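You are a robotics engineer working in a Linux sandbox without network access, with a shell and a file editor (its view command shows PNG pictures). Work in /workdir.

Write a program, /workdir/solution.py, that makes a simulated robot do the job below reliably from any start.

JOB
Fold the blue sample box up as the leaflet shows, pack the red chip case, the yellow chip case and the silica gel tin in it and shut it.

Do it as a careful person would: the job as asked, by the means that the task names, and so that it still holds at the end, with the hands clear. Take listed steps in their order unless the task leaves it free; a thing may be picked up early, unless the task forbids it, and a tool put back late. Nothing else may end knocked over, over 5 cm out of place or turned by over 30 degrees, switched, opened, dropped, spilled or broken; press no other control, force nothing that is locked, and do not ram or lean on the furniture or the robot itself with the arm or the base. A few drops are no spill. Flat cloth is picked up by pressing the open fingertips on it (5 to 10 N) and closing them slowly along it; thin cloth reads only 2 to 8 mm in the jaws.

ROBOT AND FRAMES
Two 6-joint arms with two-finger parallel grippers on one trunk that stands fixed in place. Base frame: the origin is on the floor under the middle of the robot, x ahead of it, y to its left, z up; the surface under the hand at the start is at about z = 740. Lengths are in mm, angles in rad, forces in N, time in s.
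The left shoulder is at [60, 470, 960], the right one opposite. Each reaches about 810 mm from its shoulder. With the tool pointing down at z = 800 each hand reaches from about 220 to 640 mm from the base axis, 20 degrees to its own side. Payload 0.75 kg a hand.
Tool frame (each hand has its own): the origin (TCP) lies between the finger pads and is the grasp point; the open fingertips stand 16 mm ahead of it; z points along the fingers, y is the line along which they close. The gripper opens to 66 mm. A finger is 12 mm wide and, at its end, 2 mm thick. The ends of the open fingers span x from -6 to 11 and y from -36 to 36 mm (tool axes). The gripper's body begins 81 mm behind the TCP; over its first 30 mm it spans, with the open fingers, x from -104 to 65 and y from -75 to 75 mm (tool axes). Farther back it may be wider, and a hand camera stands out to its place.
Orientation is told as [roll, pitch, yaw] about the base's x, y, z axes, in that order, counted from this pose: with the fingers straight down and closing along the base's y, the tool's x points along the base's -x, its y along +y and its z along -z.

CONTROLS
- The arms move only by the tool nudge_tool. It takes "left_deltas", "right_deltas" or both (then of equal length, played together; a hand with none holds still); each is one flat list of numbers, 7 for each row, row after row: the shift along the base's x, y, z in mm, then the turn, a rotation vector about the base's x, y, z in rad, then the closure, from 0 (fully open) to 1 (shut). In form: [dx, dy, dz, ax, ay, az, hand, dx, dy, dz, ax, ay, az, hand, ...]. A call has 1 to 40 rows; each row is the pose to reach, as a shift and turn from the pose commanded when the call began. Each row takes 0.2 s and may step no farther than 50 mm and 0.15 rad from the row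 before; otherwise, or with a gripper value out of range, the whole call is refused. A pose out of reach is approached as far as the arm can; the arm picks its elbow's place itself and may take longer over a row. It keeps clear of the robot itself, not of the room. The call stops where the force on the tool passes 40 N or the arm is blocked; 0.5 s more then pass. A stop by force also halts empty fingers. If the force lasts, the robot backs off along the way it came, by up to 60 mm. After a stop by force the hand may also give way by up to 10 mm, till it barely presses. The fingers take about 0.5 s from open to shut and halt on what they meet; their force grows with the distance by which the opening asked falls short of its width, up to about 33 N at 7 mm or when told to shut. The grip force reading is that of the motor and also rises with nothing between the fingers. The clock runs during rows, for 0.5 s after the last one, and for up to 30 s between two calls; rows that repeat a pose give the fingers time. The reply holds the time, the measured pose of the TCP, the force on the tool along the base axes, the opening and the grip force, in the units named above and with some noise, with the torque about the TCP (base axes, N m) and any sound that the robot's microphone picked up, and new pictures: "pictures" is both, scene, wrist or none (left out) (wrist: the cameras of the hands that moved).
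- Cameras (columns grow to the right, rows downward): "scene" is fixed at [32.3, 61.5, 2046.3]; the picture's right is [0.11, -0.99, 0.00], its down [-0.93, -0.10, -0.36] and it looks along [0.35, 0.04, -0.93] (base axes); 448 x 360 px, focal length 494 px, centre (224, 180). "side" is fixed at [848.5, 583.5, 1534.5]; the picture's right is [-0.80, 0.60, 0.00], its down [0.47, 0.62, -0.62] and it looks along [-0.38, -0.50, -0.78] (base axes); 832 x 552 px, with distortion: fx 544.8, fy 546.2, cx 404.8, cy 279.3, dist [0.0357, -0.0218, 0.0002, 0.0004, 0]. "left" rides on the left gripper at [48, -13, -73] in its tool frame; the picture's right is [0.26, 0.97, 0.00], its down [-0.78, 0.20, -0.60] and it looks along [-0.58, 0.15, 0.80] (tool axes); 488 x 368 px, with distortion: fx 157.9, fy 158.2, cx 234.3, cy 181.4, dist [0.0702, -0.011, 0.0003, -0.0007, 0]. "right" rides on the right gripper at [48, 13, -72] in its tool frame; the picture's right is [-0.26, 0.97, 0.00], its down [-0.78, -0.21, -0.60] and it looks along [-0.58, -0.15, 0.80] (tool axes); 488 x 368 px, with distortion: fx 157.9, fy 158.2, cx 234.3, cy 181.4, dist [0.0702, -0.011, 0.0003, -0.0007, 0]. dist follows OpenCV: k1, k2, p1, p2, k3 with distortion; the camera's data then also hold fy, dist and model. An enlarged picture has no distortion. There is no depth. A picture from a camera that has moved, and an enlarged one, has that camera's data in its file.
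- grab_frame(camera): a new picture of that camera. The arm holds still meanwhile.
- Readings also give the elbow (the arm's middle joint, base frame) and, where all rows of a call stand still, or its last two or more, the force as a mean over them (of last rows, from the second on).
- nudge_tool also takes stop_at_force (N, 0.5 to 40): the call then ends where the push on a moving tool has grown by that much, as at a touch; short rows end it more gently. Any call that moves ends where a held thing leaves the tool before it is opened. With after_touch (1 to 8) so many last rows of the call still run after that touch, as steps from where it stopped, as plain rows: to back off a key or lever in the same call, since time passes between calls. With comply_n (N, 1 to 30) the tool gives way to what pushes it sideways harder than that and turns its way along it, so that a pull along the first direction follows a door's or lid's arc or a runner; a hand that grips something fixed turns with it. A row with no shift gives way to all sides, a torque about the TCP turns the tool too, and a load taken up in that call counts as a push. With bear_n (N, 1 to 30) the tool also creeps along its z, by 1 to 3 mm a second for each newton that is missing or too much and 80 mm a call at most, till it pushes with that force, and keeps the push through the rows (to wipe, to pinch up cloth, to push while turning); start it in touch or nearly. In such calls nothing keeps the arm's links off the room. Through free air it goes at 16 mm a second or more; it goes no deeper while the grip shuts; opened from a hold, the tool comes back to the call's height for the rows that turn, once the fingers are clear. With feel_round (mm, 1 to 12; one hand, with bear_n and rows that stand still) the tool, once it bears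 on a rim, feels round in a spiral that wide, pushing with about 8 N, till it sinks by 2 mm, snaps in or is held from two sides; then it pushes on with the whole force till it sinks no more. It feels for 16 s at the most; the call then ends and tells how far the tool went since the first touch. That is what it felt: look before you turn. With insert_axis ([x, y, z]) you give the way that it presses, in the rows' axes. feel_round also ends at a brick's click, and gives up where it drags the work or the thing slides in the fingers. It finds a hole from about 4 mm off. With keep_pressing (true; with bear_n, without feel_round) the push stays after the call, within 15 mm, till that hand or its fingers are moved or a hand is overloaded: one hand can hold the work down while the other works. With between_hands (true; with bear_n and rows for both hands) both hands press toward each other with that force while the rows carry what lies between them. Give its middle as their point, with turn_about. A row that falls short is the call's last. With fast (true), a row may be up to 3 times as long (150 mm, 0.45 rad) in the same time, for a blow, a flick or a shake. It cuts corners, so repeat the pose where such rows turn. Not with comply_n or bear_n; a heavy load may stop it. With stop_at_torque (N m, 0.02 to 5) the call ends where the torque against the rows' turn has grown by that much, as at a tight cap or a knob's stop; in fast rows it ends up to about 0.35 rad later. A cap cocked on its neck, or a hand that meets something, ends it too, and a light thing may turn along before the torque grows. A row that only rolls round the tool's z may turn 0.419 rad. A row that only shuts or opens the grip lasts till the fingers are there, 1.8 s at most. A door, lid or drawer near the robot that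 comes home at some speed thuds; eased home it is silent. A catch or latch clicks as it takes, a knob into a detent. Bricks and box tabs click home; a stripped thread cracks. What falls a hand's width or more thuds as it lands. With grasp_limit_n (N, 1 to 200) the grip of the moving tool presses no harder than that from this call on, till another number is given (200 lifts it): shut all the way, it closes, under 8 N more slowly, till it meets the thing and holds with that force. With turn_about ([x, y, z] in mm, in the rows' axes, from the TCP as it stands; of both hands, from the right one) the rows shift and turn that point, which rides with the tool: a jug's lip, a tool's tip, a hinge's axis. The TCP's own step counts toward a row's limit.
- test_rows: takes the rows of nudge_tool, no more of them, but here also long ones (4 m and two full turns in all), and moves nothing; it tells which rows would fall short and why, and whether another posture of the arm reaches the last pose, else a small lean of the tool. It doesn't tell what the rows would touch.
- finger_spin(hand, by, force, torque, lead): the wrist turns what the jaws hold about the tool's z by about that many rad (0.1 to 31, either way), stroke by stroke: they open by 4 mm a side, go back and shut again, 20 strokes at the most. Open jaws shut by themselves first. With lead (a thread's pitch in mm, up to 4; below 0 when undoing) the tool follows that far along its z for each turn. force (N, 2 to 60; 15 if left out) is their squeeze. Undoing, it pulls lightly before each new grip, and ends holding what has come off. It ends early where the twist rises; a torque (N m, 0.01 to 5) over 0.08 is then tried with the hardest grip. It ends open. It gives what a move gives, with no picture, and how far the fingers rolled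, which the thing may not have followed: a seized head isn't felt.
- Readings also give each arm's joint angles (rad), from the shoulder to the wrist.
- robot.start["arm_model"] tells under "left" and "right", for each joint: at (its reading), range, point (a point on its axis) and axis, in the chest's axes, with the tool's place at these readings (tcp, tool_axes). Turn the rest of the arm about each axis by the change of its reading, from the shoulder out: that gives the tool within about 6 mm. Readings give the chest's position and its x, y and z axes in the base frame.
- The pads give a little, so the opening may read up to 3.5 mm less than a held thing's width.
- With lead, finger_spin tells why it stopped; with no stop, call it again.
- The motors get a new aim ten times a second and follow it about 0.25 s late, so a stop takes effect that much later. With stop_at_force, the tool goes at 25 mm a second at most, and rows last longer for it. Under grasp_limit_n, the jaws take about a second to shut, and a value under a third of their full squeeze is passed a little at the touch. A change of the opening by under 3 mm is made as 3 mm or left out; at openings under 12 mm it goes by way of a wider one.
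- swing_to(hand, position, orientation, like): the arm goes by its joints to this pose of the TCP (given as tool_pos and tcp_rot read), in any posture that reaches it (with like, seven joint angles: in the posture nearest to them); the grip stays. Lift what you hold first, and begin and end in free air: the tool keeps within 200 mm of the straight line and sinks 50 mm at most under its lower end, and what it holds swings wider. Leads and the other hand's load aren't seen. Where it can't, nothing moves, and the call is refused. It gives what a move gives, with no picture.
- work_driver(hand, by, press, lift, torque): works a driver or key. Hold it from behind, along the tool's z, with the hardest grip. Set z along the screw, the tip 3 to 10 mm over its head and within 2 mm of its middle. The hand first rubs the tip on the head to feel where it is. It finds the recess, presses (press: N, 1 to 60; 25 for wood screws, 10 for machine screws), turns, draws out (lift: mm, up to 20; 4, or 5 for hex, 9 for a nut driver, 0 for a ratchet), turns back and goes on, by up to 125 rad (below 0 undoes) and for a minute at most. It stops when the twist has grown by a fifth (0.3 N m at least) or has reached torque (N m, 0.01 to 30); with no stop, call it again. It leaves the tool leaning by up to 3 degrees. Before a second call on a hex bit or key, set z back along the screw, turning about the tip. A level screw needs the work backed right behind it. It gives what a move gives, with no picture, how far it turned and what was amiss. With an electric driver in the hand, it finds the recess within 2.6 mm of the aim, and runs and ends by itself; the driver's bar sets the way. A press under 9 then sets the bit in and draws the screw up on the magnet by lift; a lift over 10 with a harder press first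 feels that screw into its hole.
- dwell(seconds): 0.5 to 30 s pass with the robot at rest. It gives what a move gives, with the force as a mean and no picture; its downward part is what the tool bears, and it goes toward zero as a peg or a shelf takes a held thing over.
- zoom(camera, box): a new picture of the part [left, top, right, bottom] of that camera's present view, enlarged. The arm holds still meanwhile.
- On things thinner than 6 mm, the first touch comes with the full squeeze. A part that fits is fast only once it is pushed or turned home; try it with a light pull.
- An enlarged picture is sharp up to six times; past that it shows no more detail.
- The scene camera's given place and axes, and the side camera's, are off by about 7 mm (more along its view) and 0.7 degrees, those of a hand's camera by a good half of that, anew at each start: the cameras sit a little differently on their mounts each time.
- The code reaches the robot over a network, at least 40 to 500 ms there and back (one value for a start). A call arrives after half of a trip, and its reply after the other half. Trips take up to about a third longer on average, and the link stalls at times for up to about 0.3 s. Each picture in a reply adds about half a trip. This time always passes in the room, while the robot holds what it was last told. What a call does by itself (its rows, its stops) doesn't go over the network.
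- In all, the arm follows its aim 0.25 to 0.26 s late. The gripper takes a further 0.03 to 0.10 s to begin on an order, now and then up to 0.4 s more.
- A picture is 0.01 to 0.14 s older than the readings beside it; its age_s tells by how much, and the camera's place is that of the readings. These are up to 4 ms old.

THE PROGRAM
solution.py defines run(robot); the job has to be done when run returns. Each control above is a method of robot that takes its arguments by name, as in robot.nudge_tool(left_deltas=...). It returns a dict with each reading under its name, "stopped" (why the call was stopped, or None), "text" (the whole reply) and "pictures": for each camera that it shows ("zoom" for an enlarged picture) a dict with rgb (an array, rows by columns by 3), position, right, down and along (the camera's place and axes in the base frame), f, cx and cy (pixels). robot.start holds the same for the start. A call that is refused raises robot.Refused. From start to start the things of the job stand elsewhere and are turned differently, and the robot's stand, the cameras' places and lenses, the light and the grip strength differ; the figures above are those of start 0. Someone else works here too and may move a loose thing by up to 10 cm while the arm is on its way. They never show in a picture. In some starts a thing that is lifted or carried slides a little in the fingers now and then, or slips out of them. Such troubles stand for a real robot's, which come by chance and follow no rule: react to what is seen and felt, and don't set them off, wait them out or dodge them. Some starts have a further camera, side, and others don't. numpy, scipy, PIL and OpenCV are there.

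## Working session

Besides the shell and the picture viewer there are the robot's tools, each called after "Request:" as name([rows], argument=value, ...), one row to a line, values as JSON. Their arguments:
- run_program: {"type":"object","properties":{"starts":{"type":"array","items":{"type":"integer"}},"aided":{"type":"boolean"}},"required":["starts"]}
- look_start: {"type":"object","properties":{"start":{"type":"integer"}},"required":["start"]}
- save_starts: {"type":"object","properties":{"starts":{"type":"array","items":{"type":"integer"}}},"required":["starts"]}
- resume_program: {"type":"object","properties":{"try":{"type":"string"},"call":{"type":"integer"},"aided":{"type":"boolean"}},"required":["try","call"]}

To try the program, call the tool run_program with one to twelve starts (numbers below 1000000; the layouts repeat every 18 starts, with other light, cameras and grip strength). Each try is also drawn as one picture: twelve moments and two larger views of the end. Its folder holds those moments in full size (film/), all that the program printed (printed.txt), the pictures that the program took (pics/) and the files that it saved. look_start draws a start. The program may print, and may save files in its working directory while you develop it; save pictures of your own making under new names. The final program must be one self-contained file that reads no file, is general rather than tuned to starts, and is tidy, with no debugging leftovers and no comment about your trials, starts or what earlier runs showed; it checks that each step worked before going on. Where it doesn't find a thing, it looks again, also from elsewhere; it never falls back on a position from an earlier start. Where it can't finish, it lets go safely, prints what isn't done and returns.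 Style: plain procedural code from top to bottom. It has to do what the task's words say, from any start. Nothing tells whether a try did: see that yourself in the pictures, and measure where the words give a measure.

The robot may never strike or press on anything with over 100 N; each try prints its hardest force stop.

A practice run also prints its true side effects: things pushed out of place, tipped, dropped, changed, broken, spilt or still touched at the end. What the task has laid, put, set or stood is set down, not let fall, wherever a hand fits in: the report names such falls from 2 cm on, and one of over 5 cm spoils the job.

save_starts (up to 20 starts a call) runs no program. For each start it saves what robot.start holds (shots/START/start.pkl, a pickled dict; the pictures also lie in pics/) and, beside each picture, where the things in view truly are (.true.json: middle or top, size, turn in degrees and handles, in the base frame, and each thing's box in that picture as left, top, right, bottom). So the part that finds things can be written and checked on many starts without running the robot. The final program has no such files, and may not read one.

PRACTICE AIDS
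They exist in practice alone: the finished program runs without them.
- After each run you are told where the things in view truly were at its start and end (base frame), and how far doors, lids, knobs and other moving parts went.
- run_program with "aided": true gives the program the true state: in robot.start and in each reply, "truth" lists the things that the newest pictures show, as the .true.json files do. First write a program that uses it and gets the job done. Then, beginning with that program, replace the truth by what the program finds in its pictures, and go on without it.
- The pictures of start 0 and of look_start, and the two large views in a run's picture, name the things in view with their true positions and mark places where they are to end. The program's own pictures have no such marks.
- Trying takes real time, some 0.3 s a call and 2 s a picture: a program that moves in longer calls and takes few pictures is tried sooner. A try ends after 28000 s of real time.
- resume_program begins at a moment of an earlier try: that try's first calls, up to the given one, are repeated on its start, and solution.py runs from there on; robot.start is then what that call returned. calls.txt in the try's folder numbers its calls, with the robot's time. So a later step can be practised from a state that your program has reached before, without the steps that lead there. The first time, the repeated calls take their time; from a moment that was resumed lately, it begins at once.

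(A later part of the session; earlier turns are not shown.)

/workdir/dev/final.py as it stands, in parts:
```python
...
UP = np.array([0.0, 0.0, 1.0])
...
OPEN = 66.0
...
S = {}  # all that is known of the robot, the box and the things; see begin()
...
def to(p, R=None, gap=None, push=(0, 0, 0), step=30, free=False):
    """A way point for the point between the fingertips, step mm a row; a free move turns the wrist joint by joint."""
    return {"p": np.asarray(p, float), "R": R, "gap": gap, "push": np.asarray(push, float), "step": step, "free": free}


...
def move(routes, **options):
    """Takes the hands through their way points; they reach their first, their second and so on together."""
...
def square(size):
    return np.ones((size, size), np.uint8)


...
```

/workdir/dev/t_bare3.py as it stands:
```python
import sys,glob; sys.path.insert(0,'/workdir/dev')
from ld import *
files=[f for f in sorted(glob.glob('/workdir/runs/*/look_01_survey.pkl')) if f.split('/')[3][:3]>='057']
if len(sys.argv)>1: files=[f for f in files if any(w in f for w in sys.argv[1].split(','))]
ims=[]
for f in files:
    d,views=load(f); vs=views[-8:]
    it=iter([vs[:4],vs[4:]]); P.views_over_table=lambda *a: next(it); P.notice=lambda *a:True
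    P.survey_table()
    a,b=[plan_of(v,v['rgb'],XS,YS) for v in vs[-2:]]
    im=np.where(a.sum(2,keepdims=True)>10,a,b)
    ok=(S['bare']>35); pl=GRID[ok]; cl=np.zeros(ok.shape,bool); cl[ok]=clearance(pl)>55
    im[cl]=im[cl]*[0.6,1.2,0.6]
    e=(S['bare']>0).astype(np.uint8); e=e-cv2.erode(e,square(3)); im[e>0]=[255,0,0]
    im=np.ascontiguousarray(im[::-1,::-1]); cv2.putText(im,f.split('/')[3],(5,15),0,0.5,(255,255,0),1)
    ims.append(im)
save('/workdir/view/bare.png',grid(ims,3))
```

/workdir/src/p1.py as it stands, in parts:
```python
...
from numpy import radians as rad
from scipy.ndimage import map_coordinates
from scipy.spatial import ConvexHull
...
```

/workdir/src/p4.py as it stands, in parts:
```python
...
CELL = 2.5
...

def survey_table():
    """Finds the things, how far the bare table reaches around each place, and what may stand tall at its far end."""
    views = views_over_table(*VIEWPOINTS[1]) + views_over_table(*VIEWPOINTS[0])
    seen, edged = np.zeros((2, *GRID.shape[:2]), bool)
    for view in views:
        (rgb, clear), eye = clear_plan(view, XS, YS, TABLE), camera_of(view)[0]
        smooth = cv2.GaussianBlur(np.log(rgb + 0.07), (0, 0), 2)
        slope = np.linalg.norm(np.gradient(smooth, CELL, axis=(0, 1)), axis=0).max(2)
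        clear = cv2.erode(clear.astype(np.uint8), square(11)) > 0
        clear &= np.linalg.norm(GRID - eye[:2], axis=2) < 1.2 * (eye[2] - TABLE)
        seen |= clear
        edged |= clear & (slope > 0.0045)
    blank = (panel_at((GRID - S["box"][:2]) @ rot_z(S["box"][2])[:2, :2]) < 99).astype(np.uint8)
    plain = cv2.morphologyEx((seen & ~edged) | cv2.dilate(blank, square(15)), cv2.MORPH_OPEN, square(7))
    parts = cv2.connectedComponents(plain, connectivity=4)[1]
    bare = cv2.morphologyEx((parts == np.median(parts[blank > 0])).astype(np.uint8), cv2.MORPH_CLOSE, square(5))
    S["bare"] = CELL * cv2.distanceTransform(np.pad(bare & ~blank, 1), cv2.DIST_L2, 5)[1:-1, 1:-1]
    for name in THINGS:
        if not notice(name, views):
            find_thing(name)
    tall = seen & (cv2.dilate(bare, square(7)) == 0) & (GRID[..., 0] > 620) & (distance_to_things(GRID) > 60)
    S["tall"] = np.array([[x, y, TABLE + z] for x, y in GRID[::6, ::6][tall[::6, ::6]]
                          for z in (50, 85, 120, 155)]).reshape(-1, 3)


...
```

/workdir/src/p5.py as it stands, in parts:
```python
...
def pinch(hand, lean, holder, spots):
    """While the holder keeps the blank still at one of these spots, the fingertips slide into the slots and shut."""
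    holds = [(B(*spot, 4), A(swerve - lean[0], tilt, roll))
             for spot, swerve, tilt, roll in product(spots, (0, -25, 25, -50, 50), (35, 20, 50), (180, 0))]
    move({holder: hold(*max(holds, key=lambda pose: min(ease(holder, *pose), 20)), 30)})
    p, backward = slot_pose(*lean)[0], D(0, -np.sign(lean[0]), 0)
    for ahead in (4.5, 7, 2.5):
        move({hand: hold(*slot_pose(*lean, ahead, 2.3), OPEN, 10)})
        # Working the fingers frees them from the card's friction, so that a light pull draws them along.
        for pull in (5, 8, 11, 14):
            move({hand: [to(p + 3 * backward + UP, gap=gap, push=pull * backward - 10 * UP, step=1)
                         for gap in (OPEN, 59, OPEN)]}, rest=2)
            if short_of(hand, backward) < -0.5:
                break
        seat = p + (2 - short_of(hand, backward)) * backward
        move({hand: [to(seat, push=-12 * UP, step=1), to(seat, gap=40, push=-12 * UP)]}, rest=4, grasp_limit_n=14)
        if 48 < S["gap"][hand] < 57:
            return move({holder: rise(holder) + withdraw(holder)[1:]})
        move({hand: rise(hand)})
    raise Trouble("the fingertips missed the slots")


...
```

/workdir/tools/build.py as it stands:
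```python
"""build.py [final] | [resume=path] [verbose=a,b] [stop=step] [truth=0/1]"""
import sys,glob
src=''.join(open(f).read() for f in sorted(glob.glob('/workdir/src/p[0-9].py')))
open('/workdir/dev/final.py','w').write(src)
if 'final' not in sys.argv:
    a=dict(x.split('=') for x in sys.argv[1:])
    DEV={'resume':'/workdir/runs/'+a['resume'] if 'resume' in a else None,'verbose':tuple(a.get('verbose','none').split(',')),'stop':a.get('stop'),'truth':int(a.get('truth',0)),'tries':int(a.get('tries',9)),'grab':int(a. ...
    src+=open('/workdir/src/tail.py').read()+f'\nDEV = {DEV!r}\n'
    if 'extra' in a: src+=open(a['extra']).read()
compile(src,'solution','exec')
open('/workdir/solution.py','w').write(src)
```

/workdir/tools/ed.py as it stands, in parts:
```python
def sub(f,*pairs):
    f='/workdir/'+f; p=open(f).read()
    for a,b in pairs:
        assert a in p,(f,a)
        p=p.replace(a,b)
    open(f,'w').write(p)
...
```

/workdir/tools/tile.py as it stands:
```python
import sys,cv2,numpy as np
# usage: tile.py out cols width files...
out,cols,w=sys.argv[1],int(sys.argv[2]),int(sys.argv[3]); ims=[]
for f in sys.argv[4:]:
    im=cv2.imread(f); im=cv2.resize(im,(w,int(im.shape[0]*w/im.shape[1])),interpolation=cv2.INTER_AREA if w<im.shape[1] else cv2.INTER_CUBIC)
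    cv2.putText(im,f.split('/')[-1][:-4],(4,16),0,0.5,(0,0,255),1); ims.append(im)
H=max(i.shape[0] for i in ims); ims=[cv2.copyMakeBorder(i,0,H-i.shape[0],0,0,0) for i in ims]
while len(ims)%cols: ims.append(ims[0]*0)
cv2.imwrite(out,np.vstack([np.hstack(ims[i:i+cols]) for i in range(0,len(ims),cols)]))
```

View /workdir/view/bare.png

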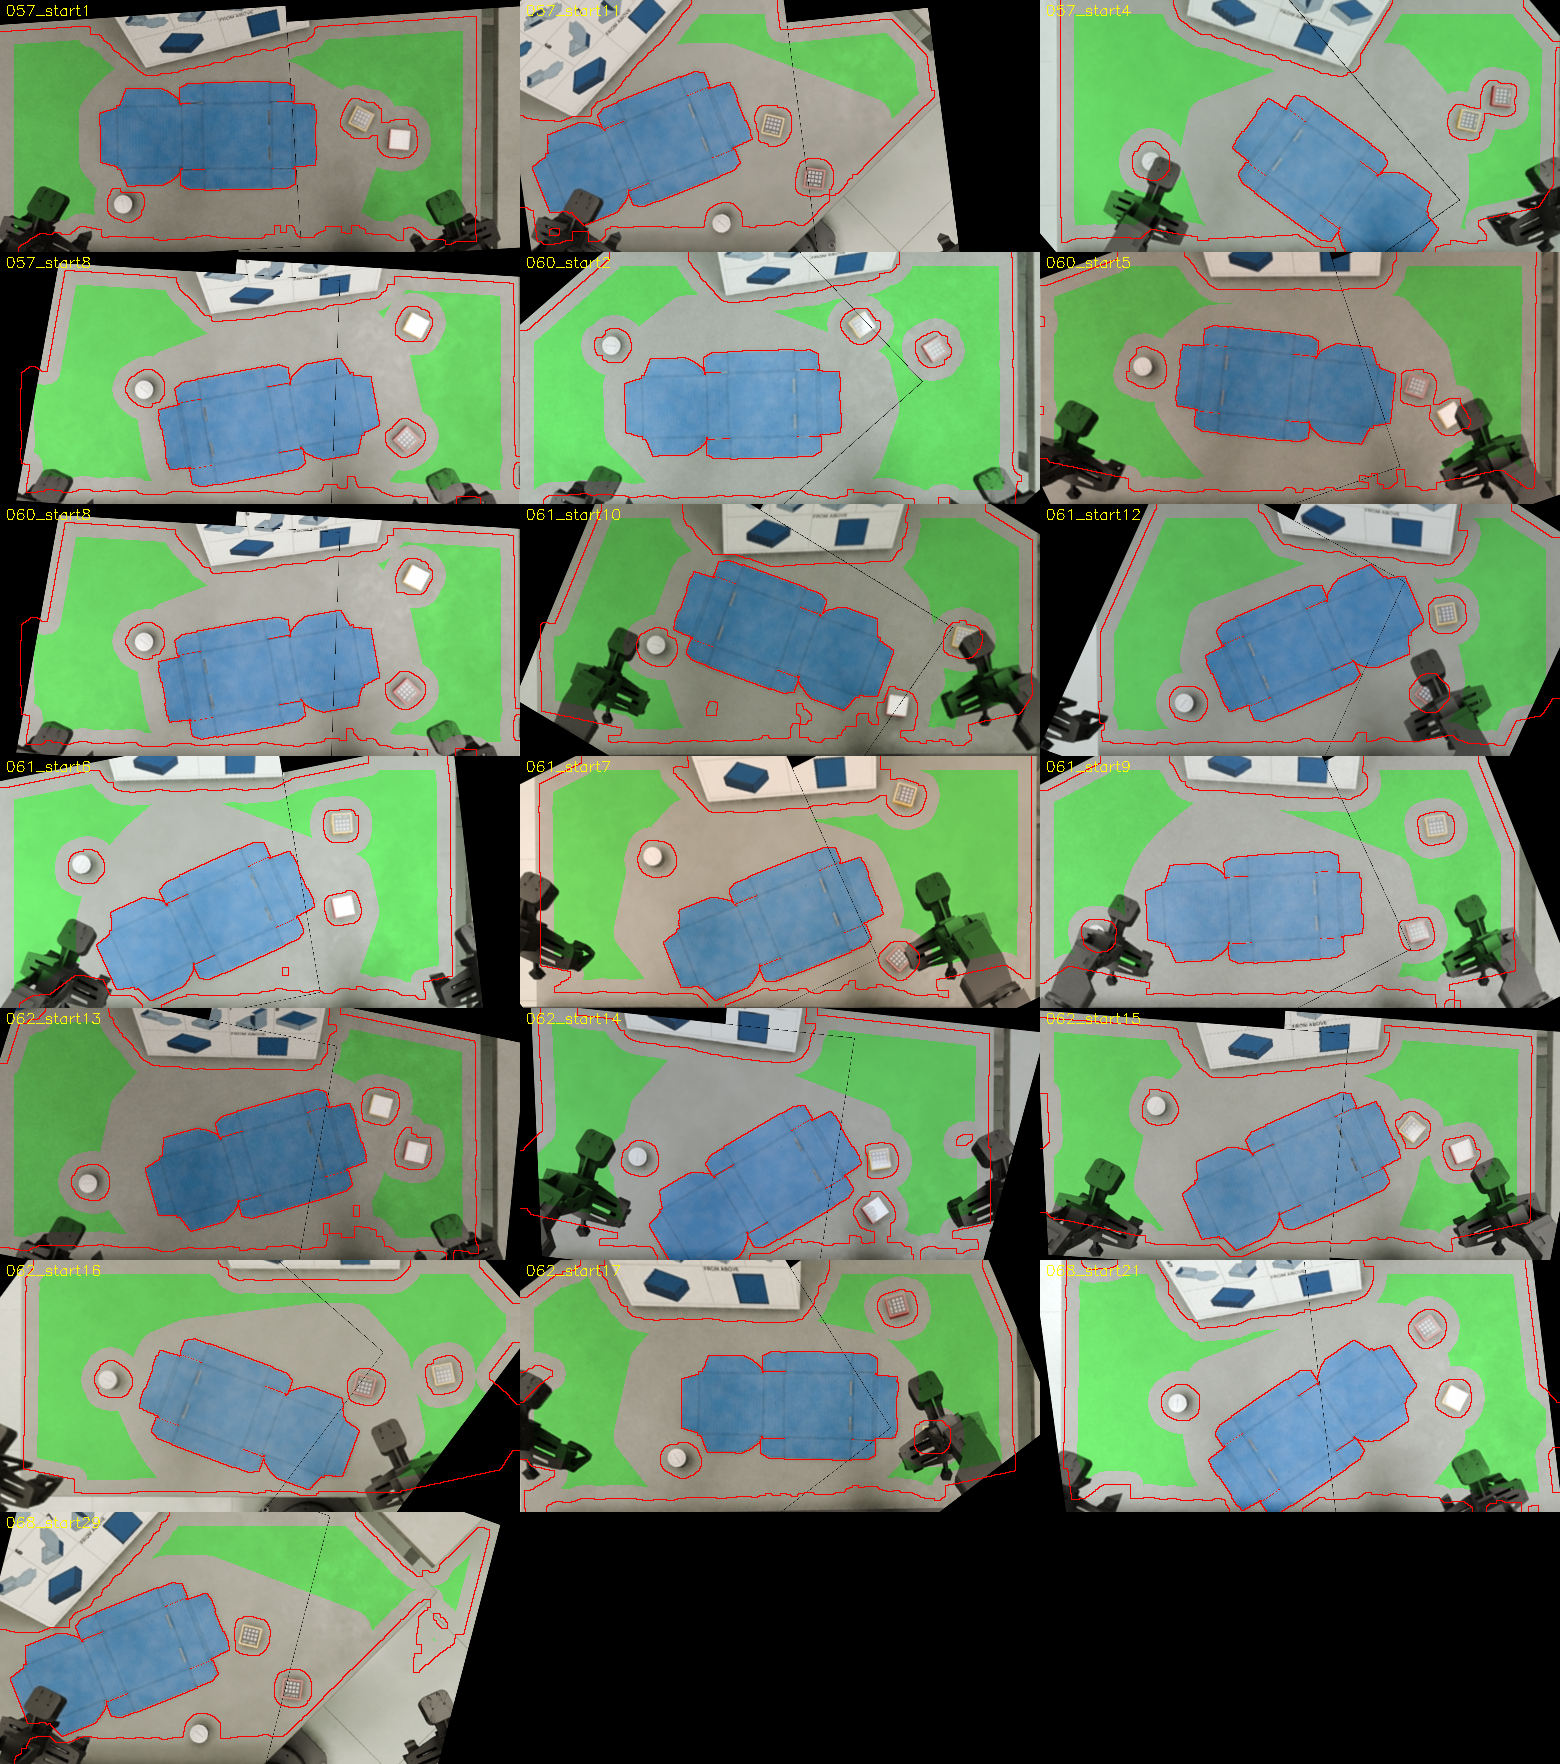

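```bash
cd /workdir; grep -H -E "^(Trying|While|Gave|GAVE)" runs/0{57,6[0-9]}_start*/printed.txt | cut -c6-150 | grep -v 067_start21; echo; ls runs/067_start18/pics | tail -44 | grep png | tr '\n' ' '; echo;  ls runs/067_start33/pics | tail -70 | grep png | tr '\n' ' '
```

```text
057_start11/printed.txt:Trying to roll the front wall over: the inner wall does not go in. Looking again.
057_start11/printed.txt:Trying to pack the silica gel tin: stopped in row 14 (right hand): the held thing left the tool; the commanded pose is no
057_start8/printed.txt:Trying to roll the front wall over: the inner wall does not go in. Looking again.
057_start8/printed.txt:Trying to crease the wings: the card is not between the pads. Looking again.
057_start8/printed.txt:GAVE UP DEV: no more tries
060_start5/printed.txt:Trying to pack the silica gel tin: the silica gel tin is not between the pads. Looking again.
061_start12/printed.txt:Trying to crease the sides: stopped in row 14 (left hand): the held thing left the tool; the commanded pose is now the me
062_start13/printed.txt:Trying to roll the front wall over: the inner wall does not go in. Looking again.
062_start13/printed.txt:Trying to pack the yellow chip case: the yellow chip case is not between the pads. Looking again.
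062_start14/printed.txt:Trying to lay the silica gel tin aside: stopped in row 7 (left hand): the held thing left the tool; the commanded pose is
062_start15/printed.txt:Trying to crease the sides: the fingertips missed the slots. Looking again.
062_start15/printed.txt:Trying to crease the sides: the fingertips missed the slots. Looking again.
062_start15/printed.txt:Trying to crease the sides: stopped in row 15 (right hand): the held thing left the tool; the commanded pose is now the m
062_start15/printed.txt:GAVE UP DEV: no more tries
062_start16/printed.txt:Trying to roll the front wall over: stopped in row 13 (left hand): the force on the tool passed its limit at 49 N (the re
064_start15/printed.txt:Trying to crease the sides: stopped in row 11 (right hand): the held thing left the tool; the commanded pose is now the m
064_start15/printed.txt:Trying to crease the sides: the blank slipped out of the fingers.
067_start18/printed.txt:Trying to pack the silica gel tin: the silica gel tin is not between the pads.
067_start26/printed.txt:Trying to roll the front wall over: the inner wall does not go in.
067_start29/printed.txt:Trying to lay the yellow chip case aside: a place is out of the right hand's reach.
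067_start29/printed.txt:Trying to lay the yellow chip case aside: stopped in row 18 (right hand): the held thing left the tool; the commanded pos
067_start29/printed.txt:Trying to lay the silica gel tin aside: right hand out of reach, approached as far as the arm can.
067_start29/printed.txt:Trying to lay the silica gel tin aside: the silica gel tin is not to be seen.
067_start29/printed.txt:Trying to lay the silica gel tin aside: the silica gel tin is not to be seen.
067_start29/printed.txt:Trying to lay the silica gel tin aside: the silica gel tin is not to be seen.
067_start29/printed.txt:Trying to lay the silica gel tin aside: the silica gel tin is not to be seen.
067_start29/printed.txt:Gave up: five tries to lay the silica gel tin aside failed. Not done: lay the silica gel tin aside, crease the sides, sta
067_start33/printed.txt:Trying to pack the yellow chip case: stopped in row 20 (right hand): the held thing left the tool; the commanded pose is 
067_start33/printed.txt:Trying to pack the silica gel tin: the silica gel tin is not between the pads.
068_start21/printed.txt:Trying to crease the sides: stopped in row 35 (left hand): the force on the tool passed its limit at 40 N (the readings a
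068_start29/printed.txt:Trying to crease the sides: the fingertips missed the slots.
068_start29/printed.txt:Trying to crease the sides: the blank slipped out of the fingers.

243_right.png 244_zoom.png 245_left.png 253_left.png 253_right.png 254_zoom.png 255_left.png 256_left.png 256_right.png 257_zoom.png 258_zoom.png 260_left.png 268_left.png 269_left.png 269_right.png 270_zoom.png 275_left.png 275_right.png 276_zoom.png 290_left.png 290_right.png 291_zoom.png 
223_right.png 231_right.png 232_left.png 232_right.png 233_zoom.png 234_right.png 243_left.png 243_right.png 244_zoom.png 245_right.png 246_left.png 246_right.png 247_zoom.png 248_zoom.png 250_right.png 256_right.png 258_left.png 258_right.png 259_zoom.png 260_left.png 267_left.png 267_right.png 268_zoom.png 269_left.png 270_left.png 278_left.png 279_left.png 279_right.png 280_zoom.png 285_left.png 285_right.png 286_zoom.png 300_left.png 300_right.png 302_zoom.png 
```

```bash
cd /workdir; python3 tools/tile.py view/t.png 4 400 runs/067_start18/pics/{245_left,255_left,256_left,260_left}.png runs/067_start33/pics/{260_left,269_left,270_left,278_left}.png; grep -A14 "== pack_sil" runs/060_start5/log.txt | cut -c1-200; grep -A12 "== pack_yel" runs/062_start13/log.txt | cut -c1-200
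```

```text
== pack_sil call 337
  c339 t984 | l [387,215,81] e[-1,0,1] F[0,1,0] g66.0 | (294,9,-91) 
  notice sil True 0.83 [529.8 384.8   0. ] [529.0, 391.0, 748.0] -156.0 0
  c341 t988 | l [383,228,7] e[-1,-1,1] F[0,-2,1] g66.0 | (294,9,-91) 
  c343 t995 | l [384,229,7] e[0,0,0] F[0,2,0] g0.0 | (294,9,-91) 
Trying to pack the silica gel tin: the silica gel tin is not between the pads. Looking again.
  c345 t997 | l [384,229,7] e[0,0,0] F[0,1,0] g0.0 | (294,9,-91) 
  c347 t999 | r [-356,2,223] e[0,0,0] F[0,0,0] g65.6 | (294,9,-91) 
  c349 t1002 | l [385,222,50] e[0,0,-1] F[-1,4,-1] g0.0 | (294,9,-91) 
  c351 t1006 | r [-362,0,268] e[0,0,0] F[0,1,0] g65.6 | (294,9,-91) 
 look27 t1010 (294,9,-91) fr+90 top+80 in+99 back+27 flap+73 s- 91 fe- 90 be- 88 w- 96 s+ 89 fe+ 90 be+ 87 w+ 95 | err -0.5,-3.6,-0.2 flap:+4 fe-:-4 fe+:-4  cpu1
  c355 t1016 | l [387,217,81] e[0,0,0] F[-1,1,0] g65.8 | (294,9,-91) 
  notice sil True 0.88 [568.2 420.6   0. ] [568.0, 427.0, 748.0] -160.0 0
  c357 t1022 | l [419,241,78] e[-1,-2,1] F[0,0,0] g65.8 | (294,9,-91) 
  notice sil True 0.84 [568.4 420.6   0. ] [568.0, 427.0, 748.0] -160.0 0
== pack_yel call 315
  c317 t794 | r [297,265,80] e[-1,0,0] F[-1,3,0] g65.6 | (297,4,-89) 
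  notice yel True 1.01 [ 572.3 -300.2   75. ] [581.0, -295.0, 749.0] 76.0 0
  c319 t797 | r [299,284,20] e[-3,6,14] F[0,0,12] g65.9 | (297,4,-89) 
  c321 t800 | r [305,289,20] e[4,10,14] F[1,2,10] g15.4 | (297,4,-89) 
Trying to pack the yellow chip case: the yellow chip case is not between the pads. Looking again.
  c323 t801 | l [-352,3,225] e[0,0,0] F[0,0,0] g65.9 | (297,4,-89) 
  c325 t802 | r [305,289,21] e[0,0,0] F[0,-1,1] g0.0 | (297,4,-89) 
  c327 t805 | l [-357,2,268] e[1,0,-1] F[0,1,0] g65.9 | (297,4,-89) 
  c329 t808 | r [304,279,65] e[1,0,0] F[0,-1,0] g0.0 | (297,4,-89) 
 look19 t812 (297,4,-89) fr+90 top+81 in+98 back+26 flap+70 s- 91 fe- 90 be- 87 w- 91 s+ 89 fe+ 90 be+ 83 w+ 92 | err -6.4,-6.0,-0.3  cpu1
  c333 t818 | r [298,268,81] e[0,2,1] F[-1,3,0] g65.9 | (297,4,-89) 
  notice yel True 1.03 [ 570.2 -321.4   75. ] [578.0, -316.0, 749.0] 76.0 0
```

View /workdir/view/t.png

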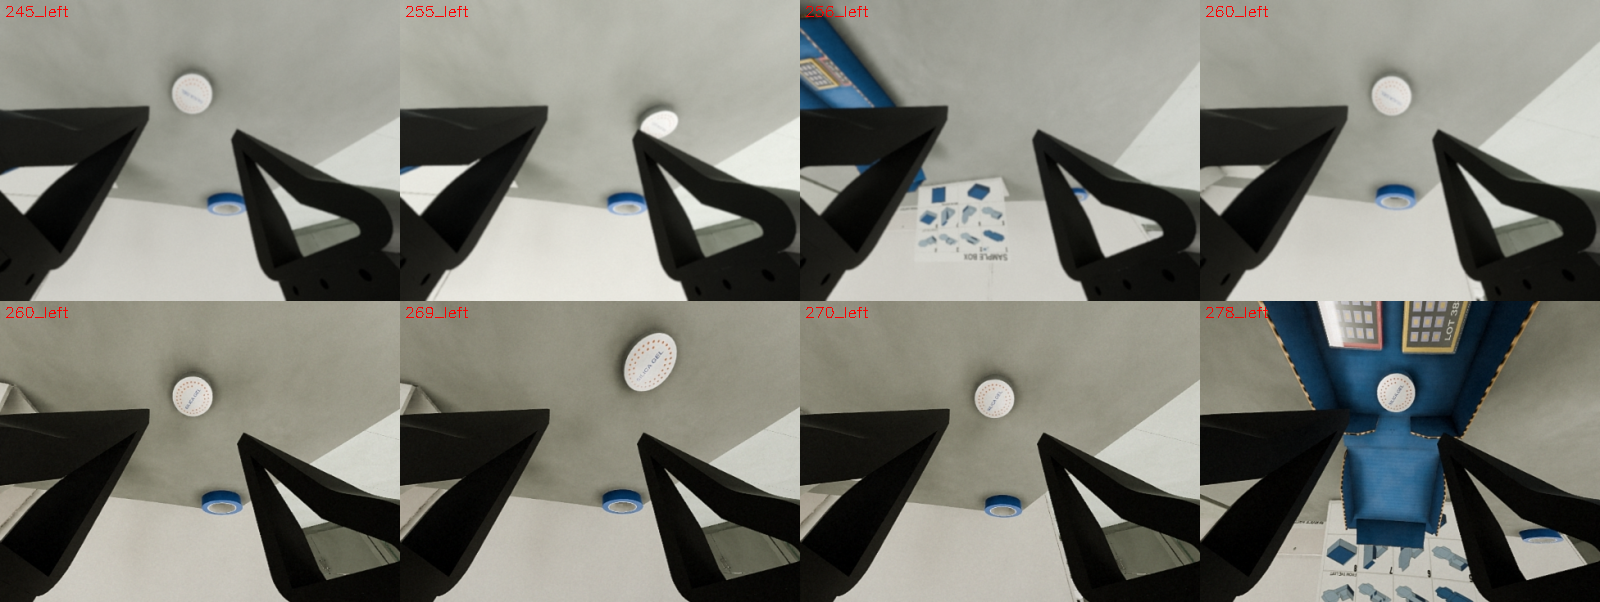

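```bash
cd /workdir; for r in runs/0{57,6[0-2]}_start*; do echo -n "$(basename $r) "; grep -A60 "== shut_lid" $r/log.txt | grep "^ look" | tail -1 | cut -c1-200; done; echo; grep -A22 "== shut_lid" runs/062_start17/log.txt | cut -c1-210; ls runs/067_start26/film
```

```text
057_start1  look30 t1120 (398,-18,-14) fr+90 top+81 in+98 back+88 lid+95 flap+85 s- 90 fe- 90 be- 90 w- 95 s+ 92 fe+ 90 be+ 90 w+ 95 | err 1.2,2.1,-0.2 back:+6 lid:-7 flap:-20  cpu3
057_start11  look38 t1248 (403,-23,-15) fr+90 top+80 in+99 back+88 lid+94 flap+85 s- 90 fe- 90 be- 90 w- 92 s+ 90 fe+ 90 be+ 90 w+ 91 | err -6.0,-2.2,0.1 lid:+5 flap:-32 fe-:-10 be-:-6 fe+:-8  cpu2
057_start4  look25 t929 (389,25,-164) fr+90 top+80 in+99 back+88 lid+95 flap+85 s- 90 fe- 90 be- 90 w- 90 s+ 91 fe+ 90 be+ 90 w+ 92 | err 7.5,-6.0,-0.5 back:+7 lid:-7 flap:-15 be+:-4  cpu2
057_start8  look33 t1265 (408,41,-171) fr+89 top+87 in+92 back+50 lid+56 s- 90 fe- 90 be- 87 w- 92 s+ 90 fe+ 90 be+ 89 w+ 91 | err -2.6,-1.0,-0.2 top:-8 in:+8 fe-:-6 fe+:-4  cpu5
060_start2  look24 t895 (403,-26,-15) fr+90 top+80 in+99 back+88 lid+95 flap+85 s- 90 fe- 90 be- 90 w- 92 s+ 90 fe+ 90 be+ 90 w+ 92 | err -8.2,-0.1,-0.2 flap:-31 fe+:-9  cpu3
060_start5  look33 t1160 (394,30,-165) fr+90 top+80 in+99 back+88 lid+95 flap+85 s- 90 fe- 90 be- 90 w- 95 s+ 90 fe+ 90 be+ 90 w+ 94 | err -2.4,-4.2,-0.3 fe-:-4 fe+:-4  cpu2
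060_start8  look27 t976 (402,30,-165) fr+90 top+80 in+99 back+88 lid+94 flap+85 s- 90 fe- 90 be- 90 w- 94 s+ 90 fe+ 90 be+ 90 w+ 93 | err -2.4,-1.9,-0.6 flap:-49 fe+:-4  cpu2
061_start10  look27 t927 (389,26,-165) fr+90 top+79 in+100 back+88 lid+94 flap+86 s- 90 fe- 90 be- 90 w- 93 s+ 90 fe+ 90 be+ 90 w+ 91 | err 6.7,-3.1,0.0 fr:-5 back:+8 lid:-7 flap:-14 fe-:-6  cpu2
061_start12  look31 t1066 (397,25,-165) fr+90 top+81 in+98 back+88 lid+92 flap+88 s- 90 fe- 90 be- 89 w- 93 s+ 90 fe+ 90 be+ 89 w+ 93 | err 0.4,1.9,0.1 back:-8 lid:+14 flap:-60 s-:-12 fe-:-10 s+:+4  cpu2
061_start6  look27 t1090 (388,-28,-15) fr+90 top+80 in+99 back+88 lid+95 flap+85 s- 90 fe- 90 be- 90 w- 92 s+ 90 fe+ 90 be+ 90 w+ 93 | err 6.0,1.1,0.4 flap:-41  cpu2
061_start7  look27 t955 (386,-23,-14) fr+90 top+80 in+99 back+88 lid+95 flap+85 s- 90 fe- 90 be- 90 w- 89 s+ 90 fe+ 90 be+ 90 w+ 92 | err 9.5,9.8,-0.1 back:+8 lid:-8 flap:-15 fe-:-4  cpu2
061_start9  look24 t936 (385,-21,-15) fr+90 top+81 in+98 back+88 lid+95 flap+85 s- 90 fe- 90 be- 90 w- 90 s+ 90 fe+ 90 be+ 90 w+ 91 | err 8.8,4.1,0.2 back:+6 lid:-6 flap:-17 be-:-4  cpu2
062_start13  look28 t965 (400,-20,-15) fr+90 top+81 in+98 back+88 lid+95 flap+85 s- 90 fe- 90 be- 90 w- 91 s+ 90 fe+ 90 be+ 90 w+ 92 | err -6.8,-5.7,-0.0 flap:-38 be-:-4 be+:-7  cpu2
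062_start14  look35 t1148 (388,-37,-15) fr+90 top+79 in+100 back+88 lid+94 flap+86 s- 90 fe- 90 be- 90 w- 94 s+ 90 fe+ 90 be+ 90 w+ 93 | err 4.3,13.5,0.4 back:+6 lid:-7 flap:-22 w-:+4  cpu2
062_start15 062_start16  look29 t994 (387,31,-165) fr+90 top+81 in+98 back+88 lid+95 flap+85 s- 90 fe- 90 be- 90 w- 92 s+ 90 fe+ 90 be+ 90 w+ 92 | err 5.0,-5.4,-0.5 flap:-37 be-:+6  cpu2
062_start17  look27 t1020 (387,-28,-16) fr+90 top+80 in+99 back+88 lid+95 flap+85 s- 90 fe- 90 be- 90 w- 93 s+ 90 fe+ 90 be+ 90 w+ 93 | err 6.9,6.7,1.2 back:+8 lid:-10 flap:-14  cpu2

== shut_lid call 334
  c336 t929 | l [-80,9,87] e[2,-1,0] F[1,0,0] g40.0 | (286,-1,-91) 
  c338 t933 | l [-80,9,26] e[1,-1,2] F[0,1,1] g2.1 | (286,-3,-91) 
  c340 t938 | l [-14,31,28] e[0,-2,0] F[-2,-2,-1] g2.1 | (393,-21,-17) tilt1 
  c342 t942 | l [-81,9,91] e[1,-1,-1] F[1,-2,-1] g36.3 | (394,-22,-17) 
 look26 t949 (394,-22,-17) fr+90 top+80 in+99 back+27 flap+72 s- 90 fe- 90 be- 87 w- 94 s+ 89 fe+ 90 be+ 87 w+ 94 | err 5.0,0.9,1.1  cpu1
  c347 t962 | r [-1,-84,55] e[-1,-1,1] F[-5,-6,23] g56.1 | l [-1,350,86] e[-1,0,2] F[-2,0,1] g0.0 | (394,-22,-17) fe+ 91
  c349 t970 | l [-3,82,65] e[-3,0,0] F[-4,9,2] g56.8 | (394,-22,-17) back+90 lid+17 be- 91 be+ 91
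  c351 t976 | l [-1,69,57] e[-1,-1,1] F[0,3,2] g54.3 | (395,-22,-17) lid+57
  c353 t982 | r [1,-86,123] e[1,-1,-2] F[0,0,-1] g56.6 | (394,-24,-17) fe+ 90
  c355 t987 | r [-2,-66,97] e[-2,0,-2] F[0,-2,-2] g56.6 | l [-4,61,57] e[-4,-8,2] F[2,3,3] g53.8 | (391,-29,-17) lid+59 flap+120
  c357 t992 | r [-3,-71,58] e[-3,2,1] F[1,-1,-2] g56.6 | l [-7,55,53] e[-7,-13,3] F[-2,1,5] g51.5 | (388,-33,-16) lid+71 flap+126
  c359 t995 | l [-9,55,49] e[-9,-12,0] F[3,1,10] g50.6 | (387,-33,-16) back+88 lid+80 flap+137
  c361 t1000 | r [0,-57,98] e[0,-2,-2] F[-1,-1,-1] g56.6 | l [-11,58,40] e[-11,-9,-8] F[0,-2,4] g49.5 | (386,-30,-16) lid+95 flap+85
  c363 t1005 | r [-1,-56,52] e[-1,-1,-1] F[-2,-3,12] g56.4 | l [-1,67,44] e[-1,0,-2] F[2,-1,0] g48.5 | (387,-29,-16) 
  c365 t1008 | l [0,109,110] e[0,-1,0] F[4,-2,0] g48.5 | (387,-28,-16) 
  c367 t1012 | r [-1,-55,110] e[0,1,0] F[0,1,-1] g56.6 | (387,-28,-16) 
 look27 t1020 (387,-28,-16) fr+90 top+80 in+99 back+88 lid+95 flap+85 s- 90 fe- 90 be- 90 w- 93 s+ 90 fe+ 90 be+ 90 w+ 93 | err 6.9,6.7,1.2 back:+8 lid:-10 flap:-14  cpu2
DONE
00_0s.png
01_31s.png
02_62s.png
03_113s.png
04_174s.png
05_225s.png
06_317s.png
07_411s.png
08_590s.png
09_826s.png
10_922s.png
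11_1053s.png
```

View /workdir/runs/067_start26/film.png

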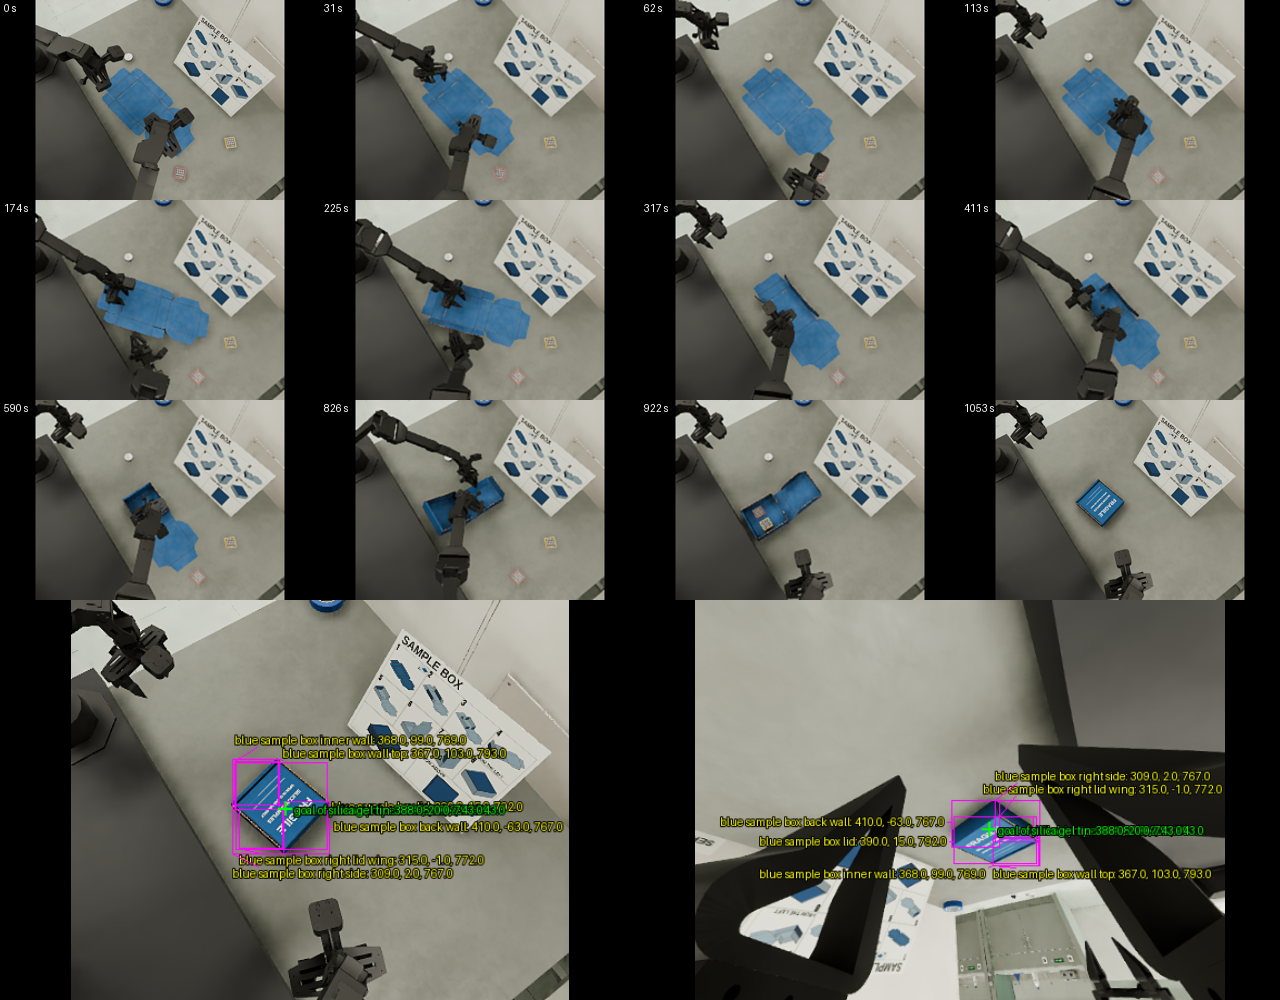

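```bash
cd /workdir; PYTHONPATH=tools python3 - <<'E'
from ed import *
sub('src/p5.py',
('''        move({hand: [to(seat, push=-12 * UP, step=1), to(seat, gap=40, push=-12 * UP)]}, rest=4, grasp_limit_n=14)
        if 48 < S["gap"][hand] < 57:
''','''        move({hand: [to(seat, gap=gap, push=-force * UP, step=1) for gap, force in ((OPEN, 12), (40, 12), (40, 12), (40, 3))]},
             rest=3, grasp_limit_n=14)
        if 50 < S["gap"][hand] < 62:
'''))
sub('src/p4.py',
('''def survey_table():''','''def joined(mask, seed):
    """The part of a mask that hangs together with the seed."""
    parts = cv2.connectedComponents(mask.astype(np.uint8), connectivity=4)[1]
    return (parts == np.median(parts[seed > 0])).astype(np.uint8)


def survey_table():'''),
('''    parts = cv2.connectedComponents(plain, connectivity=4)[1]
    bare = cv2.morphologyEx((parts == np.median(parts[blank > 0])).astype(np.uint8), cv2.MORPH_CLOSE, square(5))
    S["bare"] = CELL * cv2.distanceTransform(np.pad(bare & ~blank, 1), cv2.DIST_L2, 5)[1:-1, 1:-1]
''','''    bare = cv2.morphologyEx(joined(plain, blank), cv2.MORPH_CLOSE, square(5))
    room = CELL * cv2.distanceTransform(np.pad(bare, 1), cv2.DIST_L2, 5)[1:-1, 1:-1]
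    S["bare"] = room * joined(room > 38, blank)
'''))
E
python3 tools/build.py final; python3 dev/t_bare3.py start29,start11,start10,start15,start14,start4
```

```text
(no output)
```

View /workdir/view/bare.png

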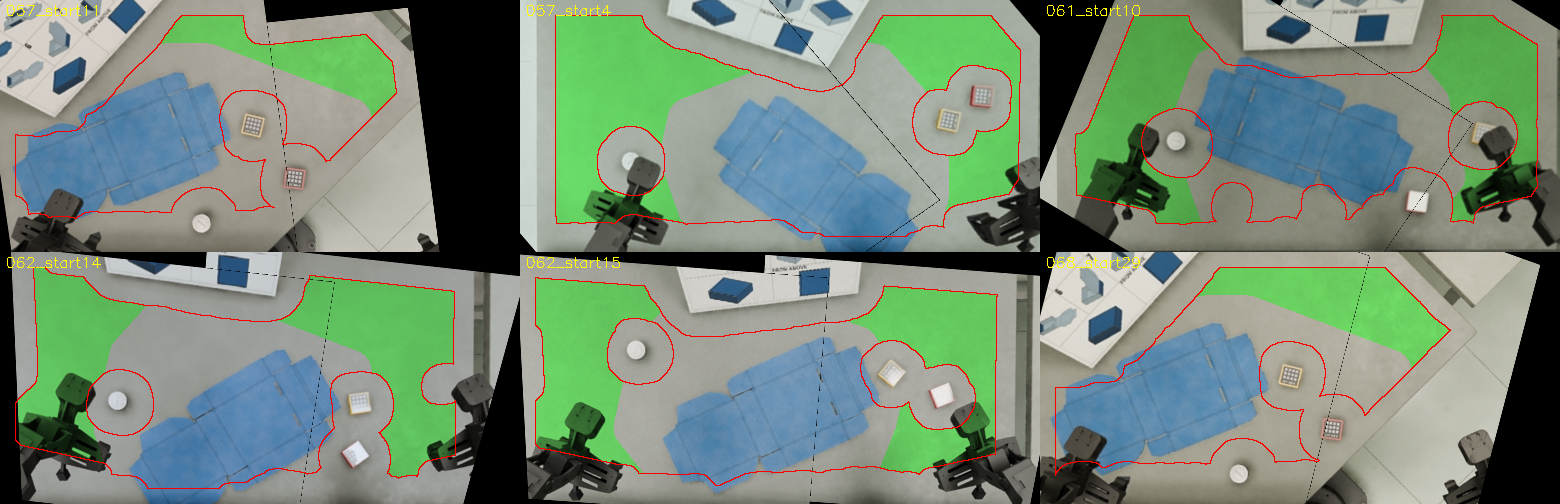

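```bash
cd /workdir; PYTHONPATH=tools python3 - <<'E'
from ed import *
sub('src/p1.py',('from scipy.ndimage import map_coordinates','from scipy.ndimage import binary_fill_holes, map_coordinates'))
sub('src/p4.py',
('''def survey_table():''','''def room_in(mask):
    return CELL * cv2.distanceTransform(np.pad(mask.astype(np.uint8), 1), cv2.DIST_L2, 5)[1:-1, 1:-1]


def survey_table():'''),
('''    room = CELL * cv2.distanceTransform(np.pad(bare, 1), cv2.DIST_L2, 5)[1:-1, 1:-1]
    S["bare"] = room * joined(room > 38, blank)
''','''    # The floor may look like the table, but it joins it only through gaps in the edge that is seen.
    S["bare"] = room_in(bare) * cv2.dilate(joined(room_in(binary_fill_holes(bare)) > 75, blank), square(31))
'''))
E
python3 tools/build.py final; python3 dev/t_bare3.py; python3 -c "
import cv2; a=cv2.imread('view/bare.png'); cv2.imwrite('view/bare.png',cv2.resize(a,None,fx=0.7,fy=0.7,interpolation=cv2.INTER_AREA))"
```

```text
(no output)
```

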